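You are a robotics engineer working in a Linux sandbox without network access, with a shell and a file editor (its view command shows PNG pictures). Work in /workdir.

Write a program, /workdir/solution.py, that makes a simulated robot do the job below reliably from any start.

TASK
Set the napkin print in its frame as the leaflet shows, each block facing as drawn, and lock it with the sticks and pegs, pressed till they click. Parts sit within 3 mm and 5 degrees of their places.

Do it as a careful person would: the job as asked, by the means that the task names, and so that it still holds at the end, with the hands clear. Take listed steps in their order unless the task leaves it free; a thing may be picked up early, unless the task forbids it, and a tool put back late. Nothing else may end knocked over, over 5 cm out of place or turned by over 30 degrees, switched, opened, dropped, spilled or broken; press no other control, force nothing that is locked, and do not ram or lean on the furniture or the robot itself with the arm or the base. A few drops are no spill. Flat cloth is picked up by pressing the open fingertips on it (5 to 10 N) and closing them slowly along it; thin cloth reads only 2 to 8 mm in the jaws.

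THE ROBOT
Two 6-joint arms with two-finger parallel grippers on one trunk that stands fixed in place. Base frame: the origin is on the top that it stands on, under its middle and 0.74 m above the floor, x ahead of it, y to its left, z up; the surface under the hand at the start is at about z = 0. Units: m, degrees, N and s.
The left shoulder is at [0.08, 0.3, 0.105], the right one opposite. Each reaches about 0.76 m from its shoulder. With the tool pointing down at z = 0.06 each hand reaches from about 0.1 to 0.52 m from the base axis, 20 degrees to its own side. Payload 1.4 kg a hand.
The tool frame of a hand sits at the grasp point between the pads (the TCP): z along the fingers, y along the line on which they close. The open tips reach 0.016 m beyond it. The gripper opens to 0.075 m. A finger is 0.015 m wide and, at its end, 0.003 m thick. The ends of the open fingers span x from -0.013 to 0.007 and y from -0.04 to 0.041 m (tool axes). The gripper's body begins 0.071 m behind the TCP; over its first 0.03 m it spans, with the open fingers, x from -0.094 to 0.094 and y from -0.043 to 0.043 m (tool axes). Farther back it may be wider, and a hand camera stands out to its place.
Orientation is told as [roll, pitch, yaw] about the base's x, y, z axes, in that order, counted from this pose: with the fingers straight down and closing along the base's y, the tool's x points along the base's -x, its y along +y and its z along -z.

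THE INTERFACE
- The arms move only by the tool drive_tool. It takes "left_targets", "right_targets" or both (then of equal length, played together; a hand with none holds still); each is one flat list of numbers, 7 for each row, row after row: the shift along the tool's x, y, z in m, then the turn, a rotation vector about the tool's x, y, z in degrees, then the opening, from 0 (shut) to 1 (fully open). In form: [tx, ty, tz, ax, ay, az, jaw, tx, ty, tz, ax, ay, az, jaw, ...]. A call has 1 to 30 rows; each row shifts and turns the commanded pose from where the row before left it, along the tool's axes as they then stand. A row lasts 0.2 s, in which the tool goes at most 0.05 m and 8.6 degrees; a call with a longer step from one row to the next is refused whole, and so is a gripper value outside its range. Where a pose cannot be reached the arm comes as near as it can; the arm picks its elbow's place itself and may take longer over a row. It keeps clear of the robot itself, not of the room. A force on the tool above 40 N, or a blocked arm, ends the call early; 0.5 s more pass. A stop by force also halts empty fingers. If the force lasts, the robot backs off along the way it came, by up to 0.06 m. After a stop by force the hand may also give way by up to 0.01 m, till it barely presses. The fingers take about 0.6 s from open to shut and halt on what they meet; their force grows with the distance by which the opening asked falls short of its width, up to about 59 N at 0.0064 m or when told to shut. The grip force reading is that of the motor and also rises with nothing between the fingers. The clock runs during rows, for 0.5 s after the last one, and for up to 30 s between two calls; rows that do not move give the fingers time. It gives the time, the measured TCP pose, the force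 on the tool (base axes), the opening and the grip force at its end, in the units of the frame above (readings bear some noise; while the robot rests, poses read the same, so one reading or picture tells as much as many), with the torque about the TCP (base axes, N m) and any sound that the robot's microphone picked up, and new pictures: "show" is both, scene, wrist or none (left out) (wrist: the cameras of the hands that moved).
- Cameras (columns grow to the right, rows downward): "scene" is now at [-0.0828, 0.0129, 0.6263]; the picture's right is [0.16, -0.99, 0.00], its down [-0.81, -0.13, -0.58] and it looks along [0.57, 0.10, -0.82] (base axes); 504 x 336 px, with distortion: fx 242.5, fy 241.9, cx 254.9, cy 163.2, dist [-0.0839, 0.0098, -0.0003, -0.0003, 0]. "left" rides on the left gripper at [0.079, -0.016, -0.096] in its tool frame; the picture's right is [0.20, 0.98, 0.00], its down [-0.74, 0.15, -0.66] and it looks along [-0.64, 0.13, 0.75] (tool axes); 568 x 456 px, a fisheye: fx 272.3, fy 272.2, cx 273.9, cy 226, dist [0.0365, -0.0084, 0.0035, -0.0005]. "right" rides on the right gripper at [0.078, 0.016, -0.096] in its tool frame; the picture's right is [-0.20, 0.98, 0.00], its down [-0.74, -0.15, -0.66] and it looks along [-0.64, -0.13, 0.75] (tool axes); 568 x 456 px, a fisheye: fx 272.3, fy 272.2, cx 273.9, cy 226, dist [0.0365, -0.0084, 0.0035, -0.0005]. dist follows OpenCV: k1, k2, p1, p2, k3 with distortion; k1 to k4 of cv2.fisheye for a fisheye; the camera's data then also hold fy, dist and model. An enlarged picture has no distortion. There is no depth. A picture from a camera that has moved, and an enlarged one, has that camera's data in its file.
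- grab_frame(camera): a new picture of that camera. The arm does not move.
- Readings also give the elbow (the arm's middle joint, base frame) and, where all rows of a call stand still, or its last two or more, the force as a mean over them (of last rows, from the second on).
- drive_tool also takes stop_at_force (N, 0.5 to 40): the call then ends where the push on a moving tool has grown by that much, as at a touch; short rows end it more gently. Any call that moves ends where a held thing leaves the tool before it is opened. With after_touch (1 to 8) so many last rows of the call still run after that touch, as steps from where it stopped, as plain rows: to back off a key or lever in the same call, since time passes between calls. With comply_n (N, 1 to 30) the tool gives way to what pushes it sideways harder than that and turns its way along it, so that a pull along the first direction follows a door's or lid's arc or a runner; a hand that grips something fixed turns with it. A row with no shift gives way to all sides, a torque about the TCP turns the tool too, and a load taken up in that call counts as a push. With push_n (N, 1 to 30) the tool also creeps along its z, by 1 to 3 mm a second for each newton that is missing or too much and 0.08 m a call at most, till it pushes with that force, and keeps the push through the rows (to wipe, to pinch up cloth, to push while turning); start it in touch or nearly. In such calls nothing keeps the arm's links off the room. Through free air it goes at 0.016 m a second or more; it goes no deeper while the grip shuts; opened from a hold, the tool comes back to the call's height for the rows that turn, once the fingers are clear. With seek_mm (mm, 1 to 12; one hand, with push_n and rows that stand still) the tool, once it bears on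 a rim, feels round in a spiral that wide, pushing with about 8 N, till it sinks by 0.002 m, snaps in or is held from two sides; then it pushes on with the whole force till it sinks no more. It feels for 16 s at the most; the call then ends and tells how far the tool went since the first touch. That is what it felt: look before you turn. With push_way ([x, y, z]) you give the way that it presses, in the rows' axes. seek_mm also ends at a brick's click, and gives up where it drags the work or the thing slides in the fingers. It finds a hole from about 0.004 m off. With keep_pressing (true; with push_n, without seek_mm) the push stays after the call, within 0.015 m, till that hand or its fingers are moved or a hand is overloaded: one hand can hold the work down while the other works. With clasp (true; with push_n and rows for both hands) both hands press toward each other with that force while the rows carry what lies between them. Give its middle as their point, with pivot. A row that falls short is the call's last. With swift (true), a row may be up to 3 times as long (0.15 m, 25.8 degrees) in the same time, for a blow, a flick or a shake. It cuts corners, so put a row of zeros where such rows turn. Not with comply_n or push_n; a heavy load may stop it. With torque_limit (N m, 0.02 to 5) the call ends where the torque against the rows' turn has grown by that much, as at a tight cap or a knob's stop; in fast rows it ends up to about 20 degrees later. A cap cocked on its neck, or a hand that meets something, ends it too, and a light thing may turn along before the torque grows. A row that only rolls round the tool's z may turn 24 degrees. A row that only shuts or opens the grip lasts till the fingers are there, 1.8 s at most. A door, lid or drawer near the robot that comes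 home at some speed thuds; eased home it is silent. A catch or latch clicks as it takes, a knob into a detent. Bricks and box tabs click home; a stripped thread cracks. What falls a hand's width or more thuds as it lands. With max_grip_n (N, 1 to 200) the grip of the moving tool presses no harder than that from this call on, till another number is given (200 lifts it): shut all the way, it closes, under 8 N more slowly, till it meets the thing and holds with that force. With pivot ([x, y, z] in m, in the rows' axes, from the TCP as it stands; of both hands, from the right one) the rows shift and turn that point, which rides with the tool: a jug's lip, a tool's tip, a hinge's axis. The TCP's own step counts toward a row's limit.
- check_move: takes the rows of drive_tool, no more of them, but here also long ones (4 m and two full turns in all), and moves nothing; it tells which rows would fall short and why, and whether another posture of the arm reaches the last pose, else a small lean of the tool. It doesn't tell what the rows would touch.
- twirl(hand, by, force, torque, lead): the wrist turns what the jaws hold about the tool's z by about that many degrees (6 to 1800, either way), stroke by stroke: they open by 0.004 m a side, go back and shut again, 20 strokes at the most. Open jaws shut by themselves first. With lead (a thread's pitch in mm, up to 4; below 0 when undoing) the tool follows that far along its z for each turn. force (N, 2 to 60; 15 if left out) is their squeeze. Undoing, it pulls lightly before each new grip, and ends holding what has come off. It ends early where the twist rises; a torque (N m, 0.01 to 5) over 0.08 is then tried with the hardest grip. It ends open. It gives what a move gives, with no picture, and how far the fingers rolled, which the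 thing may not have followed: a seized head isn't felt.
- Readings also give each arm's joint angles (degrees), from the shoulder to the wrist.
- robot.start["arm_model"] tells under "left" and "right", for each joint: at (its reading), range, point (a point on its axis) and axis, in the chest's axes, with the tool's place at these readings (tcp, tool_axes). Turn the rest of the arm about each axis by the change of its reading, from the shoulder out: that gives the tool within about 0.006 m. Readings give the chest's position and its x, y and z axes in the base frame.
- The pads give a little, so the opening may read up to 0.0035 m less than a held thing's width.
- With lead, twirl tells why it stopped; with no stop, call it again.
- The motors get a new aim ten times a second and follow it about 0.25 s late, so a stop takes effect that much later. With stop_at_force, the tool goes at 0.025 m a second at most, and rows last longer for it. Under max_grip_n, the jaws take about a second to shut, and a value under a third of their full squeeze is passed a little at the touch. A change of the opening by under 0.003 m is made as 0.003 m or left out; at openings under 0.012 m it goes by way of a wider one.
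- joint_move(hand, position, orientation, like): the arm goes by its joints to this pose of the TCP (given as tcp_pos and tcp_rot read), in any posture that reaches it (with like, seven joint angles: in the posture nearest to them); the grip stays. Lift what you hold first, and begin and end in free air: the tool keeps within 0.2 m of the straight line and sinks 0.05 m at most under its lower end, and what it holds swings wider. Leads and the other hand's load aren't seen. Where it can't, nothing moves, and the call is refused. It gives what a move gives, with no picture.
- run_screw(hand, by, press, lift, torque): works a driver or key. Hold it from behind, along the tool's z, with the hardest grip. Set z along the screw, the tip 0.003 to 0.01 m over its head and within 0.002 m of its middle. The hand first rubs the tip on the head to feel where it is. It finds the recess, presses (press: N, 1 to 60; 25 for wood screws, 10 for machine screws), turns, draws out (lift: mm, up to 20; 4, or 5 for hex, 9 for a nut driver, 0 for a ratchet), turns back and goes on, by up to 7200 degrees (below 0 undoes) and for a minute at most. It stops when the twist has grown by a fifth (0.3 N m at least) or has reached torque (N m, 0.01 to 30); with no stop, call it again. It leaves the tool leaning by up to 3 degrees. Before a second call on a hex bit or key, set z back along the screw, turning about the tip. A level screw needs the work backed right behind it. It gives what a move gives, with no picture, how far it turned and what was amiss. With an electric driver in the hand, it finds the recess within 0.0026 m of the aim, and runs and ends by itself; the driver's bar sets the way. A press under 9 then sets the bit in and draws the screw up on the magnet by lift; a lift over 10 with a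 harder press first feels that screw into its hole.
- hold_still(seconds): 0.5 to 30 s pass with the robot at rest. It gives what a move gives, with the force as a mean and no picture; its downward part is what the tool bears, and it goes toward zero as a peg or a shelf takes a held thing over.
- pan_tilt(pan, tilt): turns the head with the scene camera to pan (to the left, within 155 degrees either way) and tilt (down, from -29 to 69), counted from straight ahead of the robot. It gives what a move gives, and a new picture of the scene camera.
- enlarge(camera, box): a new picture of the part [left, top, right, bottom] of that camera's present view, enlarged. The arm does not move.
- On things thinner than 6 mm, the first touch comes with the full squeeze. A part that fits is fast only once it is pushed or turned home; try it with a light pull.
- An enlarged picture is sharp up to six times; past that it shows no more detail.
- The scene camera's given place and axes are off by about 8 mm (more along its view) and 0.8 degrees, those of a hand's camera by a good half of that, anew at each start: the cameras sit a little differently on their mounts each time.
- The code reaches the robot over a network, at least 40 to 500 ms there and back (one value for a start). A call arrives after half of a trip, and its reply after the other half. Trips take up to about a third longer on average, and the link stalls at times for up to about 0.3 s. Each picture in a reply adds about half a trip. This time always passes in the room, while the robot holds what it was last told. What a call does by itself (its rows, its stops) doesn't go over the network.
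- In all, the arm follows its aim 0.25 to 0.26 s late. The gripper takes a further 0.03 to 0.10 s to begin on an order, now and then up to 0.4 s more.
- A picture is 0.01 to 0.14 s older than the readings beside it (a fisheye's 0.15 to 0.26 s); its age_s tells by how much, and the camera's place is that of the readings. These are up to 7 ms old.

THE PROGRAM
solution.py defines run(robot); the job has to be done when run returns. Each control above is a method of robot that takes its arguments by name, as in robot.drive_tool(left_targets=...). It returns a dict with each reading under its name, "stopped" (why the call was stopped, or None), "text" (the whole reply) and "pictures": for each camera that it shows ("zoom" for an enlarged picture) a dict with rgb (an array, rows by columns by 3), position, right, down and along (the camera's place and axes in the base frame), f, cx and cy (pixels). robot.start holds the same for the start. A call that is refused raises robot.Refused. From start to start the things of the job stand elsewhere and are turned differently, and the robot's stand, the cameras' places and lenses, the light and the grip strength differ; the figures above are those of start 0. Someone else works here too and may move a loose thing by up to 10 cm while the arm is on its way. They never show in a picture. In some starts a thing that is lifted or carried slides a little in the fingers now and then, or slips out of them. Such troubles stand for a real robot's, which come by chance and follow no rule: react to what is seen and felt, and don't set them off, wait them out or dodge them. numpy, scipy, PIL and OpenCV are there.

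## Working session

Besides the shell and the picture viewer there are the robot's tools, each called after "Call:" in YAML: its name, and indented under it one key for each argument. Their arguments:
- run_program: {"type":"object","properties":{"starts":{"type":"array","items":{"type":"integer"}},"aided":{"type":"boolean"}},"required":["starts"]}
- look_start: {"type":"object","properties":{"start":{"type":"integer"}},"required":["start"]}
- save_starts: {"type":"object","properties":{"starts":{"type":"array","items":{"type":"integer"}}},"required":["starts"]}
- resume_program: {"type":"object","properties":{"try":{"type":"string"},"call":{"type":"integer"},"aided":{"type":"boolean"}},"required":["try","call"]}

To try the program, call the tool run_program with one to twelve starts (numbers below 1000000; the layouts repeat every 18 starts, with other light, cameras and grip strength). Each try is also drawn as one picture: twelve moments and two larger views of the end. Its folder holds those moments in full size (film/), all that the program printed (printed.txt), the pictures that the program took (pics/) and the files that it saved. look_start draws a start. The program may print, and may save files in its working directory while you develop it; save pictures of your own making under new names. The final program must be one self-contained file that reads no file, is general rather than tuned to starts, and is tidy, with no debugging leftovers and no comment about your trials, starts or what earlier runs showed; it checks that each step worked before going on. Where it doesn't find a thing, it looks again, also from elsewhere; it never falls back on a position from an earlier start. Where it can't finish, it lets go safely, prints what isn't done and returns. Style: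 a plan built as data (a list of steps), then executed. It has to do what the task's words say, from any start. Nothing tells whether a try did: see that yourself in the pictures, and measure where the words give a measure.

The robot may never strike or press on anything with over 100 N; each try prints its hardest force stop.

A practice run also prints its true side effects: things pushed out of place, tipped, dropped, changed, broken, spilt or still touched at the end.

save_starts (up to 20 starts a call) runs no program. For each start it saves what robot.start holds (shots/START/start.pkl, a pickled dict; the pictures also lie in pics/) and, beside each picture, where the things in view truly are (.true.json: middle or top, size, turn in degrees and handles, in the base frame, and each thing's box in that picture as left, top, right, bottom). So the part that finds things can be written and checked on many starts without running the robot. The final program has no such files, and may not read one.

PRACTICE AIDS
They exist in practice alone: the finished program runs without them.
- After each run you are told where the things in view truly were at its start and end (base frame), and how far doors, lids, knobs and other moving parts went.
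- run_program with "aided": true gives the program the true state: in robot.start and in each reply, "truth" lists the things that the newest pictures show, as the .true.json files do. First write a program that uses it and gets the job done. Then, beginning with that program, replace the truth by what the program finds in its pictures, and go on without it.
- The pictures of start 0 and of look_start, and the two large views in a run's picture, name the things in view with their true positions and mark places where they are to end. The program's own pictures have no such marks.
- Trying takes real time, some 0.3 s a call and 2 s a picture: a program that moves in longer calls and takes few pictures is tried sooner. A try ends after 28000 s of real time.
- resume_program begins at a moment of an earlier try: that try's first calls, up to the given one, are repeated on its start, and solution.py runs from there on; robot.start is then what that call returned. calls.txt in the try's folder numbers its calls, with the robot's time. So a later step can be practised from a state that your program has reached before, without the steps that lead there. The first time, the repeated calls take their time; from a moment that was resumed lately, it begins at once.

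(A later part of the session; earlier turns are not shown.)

```bash
cd /workdir; cat dev/k_world.py dev/k_find.py
```

```text
SEEN = 0.52


@dataclass(eq=False)
class Part:
    """A block, stick or peg; `step` is set once it is in the frame.

    `variants` holds the turns that leave a block's outline as it is, each with the evidence that its ink lies so.
    """
    kind: str
    pose: np.ndarray
    step: "Step" = None
    variants: list = None
    looks: int = 0
    pushes: int = 0
    locked: bool = False

    @property
    def shape(self):
        return SHAPES[self.kind]

    @property
    def ink_known(self):
        return all(R[2, 2] > 0.5 or score < -8 for R, score in self.variants or ())

    def solids(self):
        return [solid.moved(self.pose) for solid in self.shape.solids]


@dataclass
class Glance:
    """A picture with the true pose of its camera."""
    view: View
    camera: np.ndarray
    hand: Hand = None
    match: float = 0.0
    blinds: list = ()


class World:
    """What is known of the board and the things on it."""

    def __init__(self, board):
        self.board, self.frame = board, board @ FRAME_ON_BOARD
        self.parts, self.robot, self.leaflet, self.head = [], ROBOT_STAND, None, None
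        self.tops = [box((-300, -900, -30), (900, 900, 0))] + [solid.moved(T) for shape, T in self.landmarks() for solid in shape.solids]

    def landmarks(self):
        return [(BOARD, self.board), (FRAME, self.frame)]

    def furniture(self):
        return [self.leaflet, DRESS_FORM.moved(self.board)]

    def obstacles(self, but=None):
        return self.tops + self.robot + self.furniture() + self.part_solids(but)

    def part_solids(self, but=None):
        return [solid for part in self.parts if part is not but for solid in part.solids()]

    def part_for(self, step):
        return next((part for part in self.parts if part.step is step), None)

    def missing(self):
        return collections.Counter(step.kind for step in PLAN) - collections.Counter(part.kind for part in self.parts)

    def within_bounds(self, points):
        """Whether points of the table's plane lie where a part may be."""
        x, y, _ = np.moveaxis(carry(inv(self.board), points), -1, 0)
        result = (points[..., 0] > 50) & (np.abs(y) < BOARD_HALF[1] + 160) & (x < BOARD_HALF[0] + np.where(y > 235, 30, 110))
        for solid in [*self.robot, self.leaflet]:
            result[result] = solid.distance(points[result] + Z) > 0
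        return result

    def dropped(self, part, T, way):
        """T moved along a downward direction to the lowest place at which the part is not sunk into anything."""
        shifts = np.outer(np.arange(30, -36, -0.75), way / -way[2])
        room = clearance(carry(T, part.shape.skin) + shifts[:, None], self.tops + self.part_solids(part), 1.0)
        T = shifted(T, shifts[np.argmax(room > -1.5)])
        return shifted(T, 1.2 * way / way[2])

    def in_frame(self, point):
        return bool(np.all(np.abs(carry(inv(self.frame), point)[:2]) < FRAME_INNER))

    def ground(self, point):
        """The height of the top under a point."""
        on_board = carry(inv(self.board), point)[:2]
        if self.in_frame(point):
            return BOARD_TOP + FLOOR
        if np.all((on_board > RACK_LOW[:2]) & (on_board < RACK_HIGH[:2])):
            return RACK_HIGH[2]
        return BOARD_TOP if np.all(np.abs(on_board) < BOARD_HALF) else 0.0

    def rested(self, kind, T):
        """The nearest pose in which a part lies plainly on the top under it."""
        if kind == "peg":
            return pose((*T[:2, 3], self.ground(T[:3, 3])), turn(heading(T[:3, 2]) * Z)) @ PEG_LYING
        face = nearest_axis(T[2, :3])
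        height = self.ground(T[:3, 3]) + abs(SHAPES[kind].half @ face)
        return pose((*T[:2, 3], height), turn(swing(T[:3, :3] @ face, Z)) @ T[:3, :3])

    def screens(self, glance, but=(), landmarks=True):
        """The solids, in a camera's axes, that may hide something from it."""
        hand, back = glance.hand, inv(glance.camera)
        if hand and hand.held:
            hand.held.pose = glance.camera @ inv(hand.mount) @ hand.grip
        result = [(solid.moved(back), 0.5) for part in self.parts if part not in but for solid in part.solids()]
        if landmarks:
            result += [(solid.moved(back @ T), -0.5) for shape, T in self.landmarks() for solid in shape.solids]
        if hand:
            result += [(solid.moved(inv(hand.mount)), 0.8) for solid in finger_solids(round(hand.width))]
        return result + [(solid.moved(back), 0.8) for solid in glance.blinds]

    def glance(self, hand):
        """Takes a picture with a hand's camera and corrects the arm by the board and the frame in it."""
        glance = Glance(hand.picture(), hand.tool @ hand.mount, hand)
        view, tool, screens = glance.view, hand.tool, self.screens(glance, landmarks=False)
        origin = pose(tool[:3, 3])
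        group = Group([(shape, inv(origin) @ T) for shape, T in self.landmarks()])
        expected = inv(glance.camera) @ origin
        axes = np.kron(np.eye(2), glance.camera[:3, :3])
        doubt = hand.calibration.doubt(hand.joints)
        prior = axes.T @ inv(doubt) @ axes
        found = fit(view, group, expected, prior, screens, (8, 4, 3))
        if found.match < 0.55 or np.trace(doubt[:3, :3]) > 25:
            start = slide_to_edges(view, group, expected, screens, 51)
            found = max(found, fit(view, group, start, prior, screens, (12, 8, 5, 3), expected), key=lambda s: s.match)
        if found.match > 0.45:
            seen = origin @ inv(found.pose) @ inv(hand.mount)
            hand.calibration.learn(hand.joints, seen, axes @ found.information @ axes.T)
            glance.camera, glance.match = hand.tool @ hand.mount, found.match
        return glance

    def locate(self, glance, part, T, millimetres, degrees, reaches=(10, 5, 3), axes=np.eye(3), anchor=None):
        """Fits a part in a picture, starting from the pose T, which may be off by so much along and about `axes`."""
        back = inv(glance.camera)
        found = fit(glance.view, part.shape, back @ T, spread(millimetres, degrees, back[:3, :3] @ axes),
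                    self.screens(glance, [part]), reaches, None if anchor is None else back @ anchor)
        found.pose = glance.camera @ found.pose
        return found

    def levelled(self, glance, part, found):
        """A sighting, or in its stead one of the part lying plainly on a top where that is as likely."""
        found.pose = tidied(part.kind, found.pose)
        flat = self.rested(part.kind, found.pose)
        under_middle = min(self.ground(flat[:3, 3] + 5 * way) for way in (X, -X, Y, -Y))
        even = under_middle >= max(map(self.ground, carry(flat, part.shape.corners * 1.1)))
        if angle(flat[2, :3], found.pose[2, :3]) < 12:
            flat = self.dropped(part, pose(found.pose[:3, 3], flat), found.pose[:3, 3] - glance.camera[:3, 3])
            if abs(self.rested(part.kind, flat)[2, 3] - flat[2, 3]) < 1.5:
                resting = self.locate(glance, part, self.rested(part.kind, flat), (4, 4, 0.3), (0.2, 0.2, 6), (4, 3))
                if resting.match > found.match - (0.15 if even else 0.05):
                    return Sighting(tidied(part.kind, resting.pose), max(resting.match, found.match), resting.count)
        if even and part.kind != "peg":
            found.match -= 0.1
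        return found

    def size_up(self, glance, part, T):
        """Fits a part of which only a rough pose is known, and sets it on what lies under it."""
        sight = T[:3, 3] - glance.camera[:3, 3]
        found = self.locate(glance, part, self.dropped(part, T, sight), (8, 8, 2), 8, (6, 4, 3))
        found = self.locate(glance, part, self.dropped(part, tidied(part.kind, found.pose), sight), (8, 8, 0.5), 8, (3,))
        return self.levelled(glance, part, found)

    def still_there(self, glance, part):
        """Whether a part shows where it was; one that is in the frame is followed if it has been shifted a little."""
        def sighting(shift):
            return self.locate(glance, part, shifted(part.pose, shift), (2, 2, 0.5), (1, 1, 3), (4, 3))

        found = sighting(0 * X)
        if found.match > 0.62 and max(apart(found.pose, part.pose)) < 4:
            if part.step is None:
                self.orient(glance, part)
            return True
        if part.step is None:
            return False
        if part.kind == "peg":
            head = glance.view.pixels(carry(inv(glance.camera) @ part.pose, part.shape.paint[part.shape.paint[:, 2] > 10]))
            return part.locked or glance.view.sample(head, np.float32(Search(glance).colours(self.board)["gold"])).mean() > 0.4
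        shifts = [self.frame[:3, :2] @ (x, y) for x, y in itertools.product((-12, -8, -4, 0, 4), repeat=2)]
        best = max(map(sighting, shifts), key=lambda other: other.match)
        if best.match > max(0.6, found.match + 0.1):
            part.pose, part.pushes = best.pose, 0
        return best.match > 0.45

    def examine(self, glance, part):
        """Looks for a part at and around its last known pose; returns how well it was seen."""
        found = self.levelled(glance, part, self.locate(glance, part, part.pose, (3, 3, 1.5), (3, 3, 5)))
        if found.match < 0.72:
            search = Search(glance)
            rows, columns = np.indices(glance.view.valid.shape)
            near = np.linalg.norm(search.at_height(np.dstack([columns, rows]), part.pose[2, 3]) - part.pose[:3, 3], axis=-1) < 16
            lift = (self.ground(part.pose[:3, 3]) - BOARD_TOP) * Z
            for T in search.peaks(part.shape, [[shifted(T, lift) for T in poses] for poses in lying_poses(part.kind)], near, 6):
                other = self.size_up(glance, part, T)
                if other.evidence > found.evidence + 4 and other.match > found.match + 0.04:
                    found, part.variants = other, None
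        if found.match > SEEN:
            part.pose = found.pose
            self.orient(glance, part)
        return found.match

    def orient(self, glance, part):
        """Weighs anew on which face of a block the ink is, and how it is turned there."""
        if not isinstance(part.shape, Block):
            return
        half = part.shape.half
        variants = part.variants or [(R, 0) for R in Rotation.create_group("O").as_matrix() if np.allclose(np.abs(R) @ half, half, atol=1)]
        sightings = [self.locate(glance, part, part.pose @ pose(axes=R), (1, 1, 0.3), 1, (3,)) for R, _ in variants]
        scores = np.array([max(score, -16) + found.evidence for (_, score), found in zip(variants, sightings)])
        leanings = [2 * (np.trace(R) > 2) - 5 * (found.pose[2, 2] < -0.7) for (R, _), found in zip(variants, sightings)]
        best = np.argmax(scores + leanings)
        if np.trace(variants[best][0]) < 2:
            part.pose = sightings[best].pose
        part.variants = [(variants[best][0].T @ R, score - scores[best]) for (R, _), score in zip(variants, scores)]


def face_up(face):
    return turn(180 * X if face[2] < -0.9 else swing(face, Z))


def tidied(kind, T):
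    """Of the poses in which a part looks the same, the one by which it is known."""
    if kind == "peg":
        return pose(T[:3, 3], turn(heading(T[:3, 2]) * Z) @ turn(angle(T[:3, 2], Z) * Y))
    if "stick" in kind and T[2, 2] < -0.7:
        return T @ pose(axes=turn(180 * X))
    return T


def find_fingers(hand):
    """Measures where a hand's camera sits, from its open fingers in its picture."""
    nominal, outline = inv(hand.mount), finger_outline(round(hand.width))
    whole = hand.picture()
    start = pose(slide_to_edges(whole, outline, nominal, reach=18, spins=(0,))[:3, 3], nominal)
    middle = whole.pixels(carry(nominal, (0, 0, -4)))
    found = fit(hand.picture([*middle - 105, *middle + 105]), outline, start, spread(4, 0.4), (), (12, 8, 5, 3), nominal)
    return Sighting(inv(found.pose), found.match)


def mosaic(tiles):
    """Joins enlarged pictures taken from one camera pose into a single view."""
    views = [View(tile) for tile in tiles]
    focal = np.mean([view.focal for view in views])
    corners = np.vstack([(np.array([(0, 0), view.size]) - view.centre) * focal / view.focal for view in views])
    centre, size = -corners.min(0), np.ptp(corners, axis=0).astype(int)
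    total, weights = np.zeros((*size[::-1], 3), np.float32), np.full(size[::-1], 1e-6, np.float32)
    for view in views:
        scale = focal / view.focal
        warp = np.column_stack([np.diag(scale), centre - scale * view.centre])
        weight = np.outer(*[np.minimum(np.arange(count), np.arange(count)[::-1]).clip(0, 12) for count in view.size[::-1]])
        weight = cv2.warpAffine(weight.astype(np.float32), warp, size)
        total += cv2.warpAffine(view.rgb, warp, size, flags=cv2.INTER_CUBIC, borderMode=cv2.BORDER_REPLICATE) * weight[..., None]
        weights += weight
    joined = View({**tiles[0], "rgb": (total / weights[..., None]).astype(np.uint8), "f": focal, "fy": focal,
                   "cx": centre[0] + 0.5, "cy": centre[1] + 0.5})
    joined.valid = cv2.erode((weights > 1).astype(np.uint8), np.ones((7, 7)))
    return joined


class Search:
    """Looks all over a picture for shapes that lie on the tops."""

    WAYS = 16

    def __init__(self, glance):
        self.view, self.camera = glance.view, glance.camera
        self.window = 24 if self.view.lens == "fisheye" else 48
        self.gradients = self.slopes(self.view.log)
        self.any_edge = np.maximum(*(self.responses(self.gradients, unit(contrast)) for contrast in (BRIGHTER, (1, 0, -1))))
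        self.any_edge = np.maximum(self.any_edge, np.roll(self.any_edge, self.WAYS // 2, 0))
        self.floor = self.at_height(np.stack(np.indices(self.view.valid.shape)[::-1], -1), 0)

    def at_height(self, pixels, height):
        """The points at a height that show at given pixels."""
        rays = self.view.rays(pixels) @ self.camera[:3, :3].T
        return self.camera[:3, 3] + rays * ((height - self.camera[2, 3]) / np.minimum(rays[..., 2:], -0.05))

    def slopes(self, image):
        smooth = cv2.GaussianBlur(image, (0, 0), 1.1)
        return [cv2.Sobel(smooth, cv2.CV_32F, *way) / 8 * self.view.valid[..., None] for way in ((1, 0), (0, 1))]

    def responses(self, gradients, contrast):
        """How much like an edge with this contrast each pixel is, for each way across it."""
        right, down = (np.pad(gradient @ np.float32(contrast), self.window) for gradient in gradients)
        ways = [(math.cos(a), math.sin(a)) for a in np.arange(self.WAYS) * 2 * math.pi / self.WAYS]
        return np.array([np.clip((c * right + s * down - 0.5 * np.abs(c * down - s * right) - 0.004) * 5000, 0, 255).astype(np.uint8)
                         for c, s in ways])

    def windows(self, where):
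        """The top left corners of squares that together cover the marked pixels."""
        left, size = where.copy(), self.window
        while left.any():
            row, column = np.unravel_index(left.argmax(), left.shape)
            start = max(column - size + 1, 0)
            column = start + left[row:row + size, start:column + 1].any(0).argmax()
            left[row:row + size, column:column + size] = False
            yield row, column

    def score_map(self, shape, T, layers):
        """How well a shape at T, in the camera's axes, lies on edges when it is slid over a window."""
        rows = facing_edges(shape, T)
        total, rows = rows[:, WEIGHT].sum(), rows[::1 + len(rows) // 120]
        at, _, normal = project_edges(self.view, rows, T)
        way = np.rint(np.arctan2(normal[:, 1], normal[:, 0]) / 2 / math.pi * self.WAYS).astype(int) % self.WAYS
        x, y = np.clip(np.rint(at).astype(int) + self.window // 2, 0, self.view.size + self.window).T
        shares = np.float32(rows[:, WEIGHT] / rows[:, WEIGHT].sum() / 255)
        return (np.tensordot(shares, layers[rows[:, CONTRASTS].any(1).astype(int), way, y, x], 1) - 0.2) * math.sqrt(total)

    def peaks(self, shape, groups, where, count):
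        """Likely poses of a shape: those of each group that fit best when slid over the pixels in `where`."""
        if not where.any():
            return []
        contrasts, size, back = shape.edges(500 * X)[:, CONTRASTS], self.window, inv(self.camera)
        gradients = self.slopes(shape.image(self.view, np.linalg.norm(self.floor[where].mean(0) - self.camera[:3, 3])))
        contrasts = np.unique(contrasts[np.abs(contrasts).sum(1).argmax()].reshape(2, 3), axis=0)
        layers = np.array([self.any_edge, np.max([self.responses(gradients, contrast) for contrast in contrasts], 0)])
        layers, found = np.lib.stride_tricks.sliding_window_view(layers, (size, size), (2, 3)), []
        for (row, column), poses in itertools.product(self.windows(where), groups):
            place, inside = self.at_height((column + size // 2, row + size // 2), poses[0][2, 3]), where[row:row + size, column:column + size]
            maps = np.array([self.score_map(shape, back @ pose(place, T), layers) for T in poses])[:, :len(inside), :inside.shape[1]]
            scores = maps.max(0) * inside
            for y, x in np.argwhere((scores == cv2.dilate(scores, np.ones((15, 15)))) & (scores > 0)):
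                T = poses[maps[:, y, x].argmax()]
                found.append((scores[y, x], pose(self.at_height((column + x, row + y), T[2, 3]), T)))
        kept = []
        for _, T in sorted(found, key=lambda peak: -peak[0]):
            if len(kept) < count and sum(np.linalg.norm(T[:2, 3] - other[:2, 3]) < 15 for other in kept) < 4:
                kept.append(T)
        return kept

    def colours(self, board):
        """Which pixels have which colour, judged against the felt."""
        felt = np.all(np.abs(carry(inv(board), self.floor)[..., :2]) < BOARD_HALF, -1) & (self.view.valid > 0)
        red, green, blue = np.moveaxis(self.view.log - np.median(self.view.log[felt], 0), -1, 0)
        warm, yellow = red - green, green - blue
        return {"red": warm > 0.46, "blue": yellow < -0.2, "green": (warm < -0.12) & (yellow > 0.15),
                "gold": ~grown(~grown(yellow > 0.58, 3), 3),
                "brown": (np.abs(warm - 0.33) < 0.12) & (green < -0.15) & (np.abs(yellow - 0.3) < 0.17),
                "wood": (np.abs(warm - 0.18) < 0.12) & (np.abs(yellow - 0.33) < 0.2) & (green > -0.7)}

    def cornered(self):
        """The pixels around which edges run in more than one way."""
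        xx, xy, yy = (cv2.GaussianBlur((a * b).sum(-1), (0, 0), 6) for a, b in itertools.combinations_with_replacement(self.gradients, 2))
        return xx + yy - np.hypot(xx - yy, 2 * xy) > 2e-4

    def covered_by(self, solids):
        mask = np.zeros_like(self.view.valid)
        for solid in solids:
            cv2.fillConvexPoly(mask, cv2.convexHull(np.int32(self.view.pixels(carry(inv(self.camera), solid.corners)))), 1)
        return mask > 0


def find_board(view):
    """The board's pose in a scene camera's axes, or None."""
    search, back = Search(Glance(view, view.pose)), inv(view.pose)
    where = np.all(np.abs(search.floor[..., :2] - (290, 0)) < (110, 220), -1)
    both, prior = Group([(BOARD, inv(FRAME_ON_BOARD)), (FRAME, np.eye(4))]), spread((50, 50, 15), (1, 1, 3), back[:3, :3])
    best = Sighting(None, 0.5)
    groups = [[pose((BOARD_TOP + off) * Z, turn(yaw * Z)) for yaw in range(-14, 15, 2)] for off in (-28, -14, 0, 14, 28)]
    for T in search.peaks(FRAME, groups, where, 3):
        start = fit(view, FRAME, back @ T, prior, (), (6, 3)).pose
        best = max(best, *(fit(view, both, start, prior, (), (reach, 5, 3)) for reach in (5, 8, 12)), key=lambda found: found.match)
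    return None if best.pose is None else best.pose @ inv(FRAME_ON_BOARD)


def board_on_table(camera, seen):
    """The pose of the board as a camera has seen it, with the camera's own errors taken out: it lies level on the table."""
    board = camera @ seen
    board = turned(board, swing(board[:3, 2], Z), camera[:3, 3])
    return shifted(board, -board[2, 3] / camera[2, 2] * camera[:3, 2])


def find_leaflet(world, search):
    """The room that the leaflet takes up behind the board."""
    where = np.all(np.abs(carry(inv(world.board), search.floor)[..., :2] - (210, -30)) < (70, 110), -1)
    poses = [pose(axes=turn(yaw * Z)) for yaw in np.arange(-20, 20, 0.8)]
    return LEAFLET.solids[0].moved((search.peaks(LEAFLET, [poses], where, 1) or [world.board @ pose(170 * X)])[0])


@functools.cache
def lying_poses(kind):
    """The ways in which a part may lie about at the felt's height, in groups that differ only in their heading."""
    shape = SHAPES[kind]
    yaws = turn(np.outer(np.arange(0, 360, min(10, 200 / shape.half[0])), Z))
    if kind == "peg":
        return [[pose(17 * Z, R) for R in yaws @ turn(lean * Y)] for lean in (64, 80, 100)] + [[pose(32 * Z, R) for R in (np.eye(3), DOWN)]]
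    if "stick" in kind:
        sloping = [[pose(15 * Z, R) for R in yaws @ turn(800 / shape.half[0] / 1.7 * Y) @ face_up(face)] for face in (Z, Y)]
        return sloping + [[pose((BOARD_TOP + shape.half @ face) * Z, R) for R in yaws[:len(yaws) // 2 + 1] @ face_up(face)] for face in (Z, Y)]
    faces = [face for face in (Z, Y, -Y, X, -X, -Z) if abs(shape.half @ face) < 30]
    groups = [[pose((BOARD_TOP + abs(shape.half @ face)) * Z, R) for R in yaws @ face_up(face)] for face in faces]
    return groups + [[turned(T, 27 * axis) for T in groups[0]] for axis in (X, -X, Y, -Y) if kind == "corner"]


def find_parts(world, glance, search):
    """Adds to the world those of its missing parts that a picture shows: first by their colours, then by bare wood."""
    colours, view = search.colours(world.board), glance.view
    free = world.within_bounds(search.floor) & (view.valid > 0) & ~search.covered_by(world.part_solids())

    def painted(part, bare):
        points, colour = (part.shape.skin * 0.7, "wood") if bare else (part.shape.paint, part.shape.colour)
        return view.sample(view.pixels(carry(inv(glance.camera) @ part.pose, points)), np.float32(colours[colour] & free)).mean()

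    for bare in (False, True):
        candidates = []
        for kind, count in world.missing().items():
            shape, groups = SHAPES[kind], lying_poses(kind)
            if not bare:
                where = grown(~grown(~colours[shape.colour], 1) & free, 16 if isinstance(shape, Block) else 3)
            elif isinstance(shape, Block):
                groups = [poses for poses in groups if poses[0][2, 2] < -0.9 or shape.half[1] > 20 and poses[0][2, 1] > 0.9]
                where = colours["wood"] & search.cornered() & ~search.covered_by(world.tops[2:3])
            else:
                continue
            for T in search.peaks(shape, groups, where & free, 6 + 6 * count):
                part = Part(kind, T)
                found = world.size_up(glance, part, T)
                part.pose = found.pose
                if found.match > SEEN:
                    candidates.append((found.evidence, part))
        for _, part in sorted(candidates, key=lambda candidate: -candidate[0]):
            if part.kind in world.missing() and painted(part, bare) > 0.42:
                world.parts.append(part)
                world.orient(glance, part)
                free &= ~grown(search.covered_by(part.solids()), 2)
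```

```bash
cd /workdir; cat dev/k_plan.py dev/k_steps.py dev/k_run.py
```

```text
def room_for(tools, openings, solids):
    points = np.array([gripper_points(round(opening)) for opening in openings])
    return clearance(points @ tools[:, :3, :3].transpose(0, 2, 1) + tools[:, None, :3, 3], solids)


def reach_cost(world, hand, tools, rise=18):
    """What it costs a hand to take these poses, coming from above; infinite where it cannot."""
    stack = np.array([tools, tools])
    stack[1, ..., 2, 3] += rise
    joints = hand.calibration.joints_for(stack, hand.linkage.at)
    margin = hand.calibration.margin(joints).min(0)
    cost = 0.5 * (np.degrees(np.arccos(np.clip(-tools[:, 2, 2], -1, 1))) / 30) ** 2 + 0.04 * np.maximum(12 - margin, 0)
    body = carry(tools, BODY_CORNERS)[..., :2]
    for axis, room in ((hand.linkage.base[:2], 100), (0, 70)):
        cost += 0.05 * np.maximum(room - np.linalg.norm(body - axis, axis=-1).min(1), 0)
    for posture, extra in hand.shunned:
        cost[np.abs(joints[0] - posture).max(1) < 12] += extra
    wrists = tools[:, :3, :3] @ hand.linkage.wrist + tools[:, :3, 3]
    housings = wrists + 41 * unit((wrists - hand.linkage.base) * [1, 1, 0])
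    room = np.min([solid.distance(housings) for solid in world.furniture()], 0)
    return np.where((margin > 3) & (room > 70), cost, np.inf)


@functools.cache
def grasps_of(kind):
    """The ways to hold a part: tool poses in its axes, the widths between the pads, and what each costs."""
    shape, found = SHAPES[kind], []
    if kind == "peg":
        holds = [(turn(roll * Z) @ Y, Z, z * Z, width, cost + abs(roll) / 80) for roll in (0, -25, 25) for z, width, cost in ((16, 20.6, 0), (1, 11.8, 0.6))]
        depths = [(4, 0), (1.5, 0.4)]
    else:
        middles = [(0, 0)] + [(way * (shape.half[0] - 13), 1) for way in (1, -1) if shape.half[0] > 30]
        holds = [(face, np.roll(face, 1), x * X, 2 * shape.half @ face, cost) for face in (X, Y, Z) if shape.half @ face < 30
                 for x, cost in middles if x * face[0] == 0]
        depths = [(4.5, 0), (2, 0.1), (0, 0.2), (-2, 0.5)]
    for (face, first, middle, width, cost), sign, lean in itertools.product(holds, (1, -1), range(0, 360, 15)):
        approach = turn(face * lean) @ first
        axes = np.column_stack([np.cross(sign * face, approach), sign * face, approach])
        for depth, shallow in depths:
            grasp = pose(middle + (depth - TIP) * approach, axes)
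            if clearance(carry(grasp, gripper_points(round(width + 2)))[None], shape.solids)[0] > 0:
                found.append((grasp, width, cost + shallow))
    return [np.array(column) for column in zip(*found)]


@dataclass
class Drop:
    """Where a part is let go, and where it then rests; `rest` is None at the part's final place."""
    release: np.ndarray
    rest: int = None
    cost: float = 0.0


@dataclass
class Hop:
    """One carry of a part by one hand."""
    hand: Hand
    grasp: np.ndarray
    width: float
    release: np.ndarray
    rest: np.ndarray
    cost: float


class Route:
    """Finds the cheapest chain of carries that brings a part to its place, by way of free spots on the board."""

    CARRY, PICK_GAP, RELEASE_GAP = 2.0, 11.0, 4.0

    def __init__(self, world, hands, part, goals):
        self.world, self.hands, self.part = world, hands, part
        self.grasps, self.widths, self.costs = grasps_of(part.kind)
        self.solids = world.obstacles(but=part)
        self.rests, self.drops = [part.pose], list(goals)

    def first_hop(self):
        hop = self.search()
        if hop is None or hop.cost > 2 * self.CARRY + 1:
            self.add_stages()
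            hop = self.search()
        return hop

    def add_stages(self):
        shape, present = self.part.shape, self.part.pose[2, :3]
        others = [solid for solid in self.solids if solid.corners[:, 2].max() > BOARD_TOP + 1]
        outline = np.linspace(shape.corners, shape.corners * [-1, 1, 1], 9).reshape(-1, 3)
        for lying, tilts in resting_ways(self.part.kind, present):
            spots = self.edge_spots() if tilts and shape.half[0] > 30 else self.free_spots(others)
            rests = [self.world.board @ pose((x, y, BOARD_TOP), turn(yaw * Z)) @ lying for x, y, yaw in spots]
            for rest, room in zip(rests, clearance(carry(np.array(rests), outline), others)):
                if room >= 12:
                    self.rests.append(rest)
                    for tilt in [0 * X] + tilts:
                        release = rest @ pose(axes=turn(tilt))
                        release = shifted(release, (BOARD_TOP - carry(release, shape.corners)[:, 2].min()) * Z)
                        self.drops.append(Drop(release, len(self.rests) - 1, np.linalg.norm(tilt) / 50))

    def free_spots(self, others):
        """Places on the felt, well apart and near the middle between the arms, each with many headings."""
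        grid = np.array(list(itertools.product(range(-105, 106, 15), range(-360, 361, 15), [BOARD_TOP + 5])))
        at, reach = carry(self.world.board, grid), min(self.part.shape.half[0], 15)
        room = clearance(at[:, None], others, 70.0) - reach
        spots = []
        for index in np.argsort(np.abs(at[:, 1]) + 0.5 * np.abs(at[:, 0] - 260) - 2 * room):
            if room[index] > 20 and all(math.dist(grid[index], spot) > 65 for spot in spots):
                spots.append(grid[index])
        return [(x, y, yaw) for x, y, _ in spots[:9] for yaw in range(0, 360, 30)]

    def edge_spots(self):
        """Places where a long part's end juts out over the board's edge, so that a finger fits under it."""
        x, y = BOARD_HALF + 29 - self.part.shape.half[0]
        return ([(-x, along, yaw) for along in range(-360, 361, 30) for yaw in (0, 180)]
                + [(along, side * y, yaw) for along in range(-120, 121, 30) for side in (1, -1) for yaw in (90, -90)])

    def rough_costs(self, poses):
        """For each hand, grasp and pose of the part: the cost as far as the reach and the table decide it."""
        tools = np.array(poses) @ self.grasps[:, None]
        result = np.full((len(self.hands), *tools.shape[:2]), np.inf)
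        fair = tools[..., 2, 2] < -0.25
        fair[fair] = carry(tools[fair], BODY_CORNERS)[..., 2].min(1) > 1
        for costs, hand in zip(result, self.hands):
            costs[fair] = reach_cost(self.world, hand, tools[fair])
        return result

    def refine(self, costs, place, gap):
        """Adds to the costs of holding the part at one pose what the lack of room there costs.

        A peg at its hole also has to stay in the scene camera's sight.
        """
        open_to = np.flatnonzero(np.isfinite(costs).any(0))
        tools = place @ self.grasps[open_to]
        room = room_for(tools, self.widths[open_to] + gap, self.solids)
        costs[:, open_to] += np.where(room > 0.9, 0.15 * np.maximum(3.5 - room, 0), np.inf)
        if self.part.kind == "peg" and place[2, 2] > 0.99:
            line = carry(place, -16 * Z) + np.outer(np.arange(10, 300, 8), unit((self.world.head - place)[:3, 3]))
            costs[:, open_to] += 2.5 * (clearance(carry(inv(tools), line), finger_solids(20) + HAND_BODY) < 2)

    def search(self):
        take, leave = self.rough_costs(self.rests), self.rough_costs([drop.release for drop in self.drops])
        take += self.costs[:, None] + self.CARRY
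        leads_to = np.array([-1 if drop.rest is None else drop.rest for drop in self.drops])
        extra, refined = np.array([drop.cost for drop in self.drops]), set()
        while True:
            to_go, choices = np.full(len(self.rests), np.inf), []
            for _ in range(3):
                after = leave + (extra + np.append(to_go, 0)[leads_to])
                total = (take + after.min(-1)[..., None]).reshape(-1, len(self.rests))
                to_go = total.min(0)
                choices.insert(0, (total.argmin(0), after.argmin(-1).ravel()))
            if not np.isfinite(to_go[0]):
                return None
            rest, hops, known = 0, [], len(refined)
            for holds, drops in choices:
                drop = drops[holds[rest]]
                hops.append((*divmod(holds[rest], len(self.grasps)), self.drops[drop]))
                for key, costs, place, gap in ((("take", rest), take[..., rest], self.rests[rest], self.PICK_GAP),
                                               (("leave", drop), leave[..., drop], self.drops[drop].release, self.RELEASE_GAP)):
                    if key not in refined and np.isfinite(costs).any():
                        refined.add(key)
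                        self.refine(costs, place, gap)
                if (rest := leads_to[drop]) < 0:
                    break
            if len(refined) == known:
                hand, grasp, drop = hops[0]
                return Hop(self.hands[hand], self.grasps[grasp], self.widths[grasp], drop.release,
                           None if drop.rest is None else self.rests[drop.rest], to_go[0])


def resting_ways(kind, up):
    """How a part may be laid down on the way: its poses on a top, each with the tilts from which it falls into it."""
    if kind == "peg":
        return [(PEG_LYING, [])]
    half, top = SHAPES[kind].half, nearest_axis(up)
    ways = [(top, [])]
    if top[2] < 1:
        tilts = [way * 20 * axis for way in (1, -1) for axis in ((X,) if half[0] > 30 else (X, Y))]
        ways += [(face, tilts) for face in ([Z, -Z] if "stick" in kind else [Z] if top[2] == 0 else [Y, -Y])]
    return [(pose(abs(half @ face) * Z, face_up(face)), tilts) for face, tilts in ways]


@dataclass(frozen=True)
class Step:
    """One part's place in the frame's axes."""
    name: str
    kind: str
    x: float
    y: float
    yaw: float = 0.0

    @property
    def pose(self):
        height = 16.5 if self.kind == "peg" else SHAPES[self.kind].half[2]
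        return pose((self.x, self.y, FLOOR + height), turn(self.yaw * Z))

    def likenesses(self):
        """The turns of the part that make no difference."""
        return [np.eye(3), *turn(180 * np.eye(3))] if "stick" in self.kind else [np.eye(3)]


# The leaflet, row by row from the far side; the print is packed into the frame's far left corner.
PLAN = [
    Step("far left corner", "corner", 49.5, 73.5, -90),
    Step("far border", "long border", 49.5, 13.5, -90),
    Step("far right corner", "corner", 49.5, -46.5, 180),
    Step("left border", "short border", 13.5, 73.5, 0),
    Step("flower", "flower", 13.5, 13.5, -90),
    Step("right border", "short border", 13.5, -46.5, 180),
    Step("near left corner", "corner", -22.5, 73.5, 0),
    Step("near border", "long border", -22.5, 13.5, 90),
    Step("near right corner", "corner", -22.5, -46.5, 90),
    Step("short stick", "short stick", 13.5, -63.5, 0),
    Step("long stick", "long stick", -39.5, 0, 90),
    Step("near peg", "peg", *HOLES[0, :2]),
    Step("right peg", "peg", *HOLES[1, :2]),
]


def run(robot):
    job = Job(robot)
    try:
        job.prepare()
        job.work(PLAN)
    except (Defeat, Trouble, robot.Refused) as reason:
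        print(f"Stopping, as {reason}.")
    for _ in range(3):
        with contextlib.suppress(Trouble, robot.Refused):
            job.recover()
            break
    left = [step.name for step in PLAN if job.world is None or not job.is_done(step)]
    print(f"Not done: {', '.join(left)}." if left else "The print is set and locked.")
```

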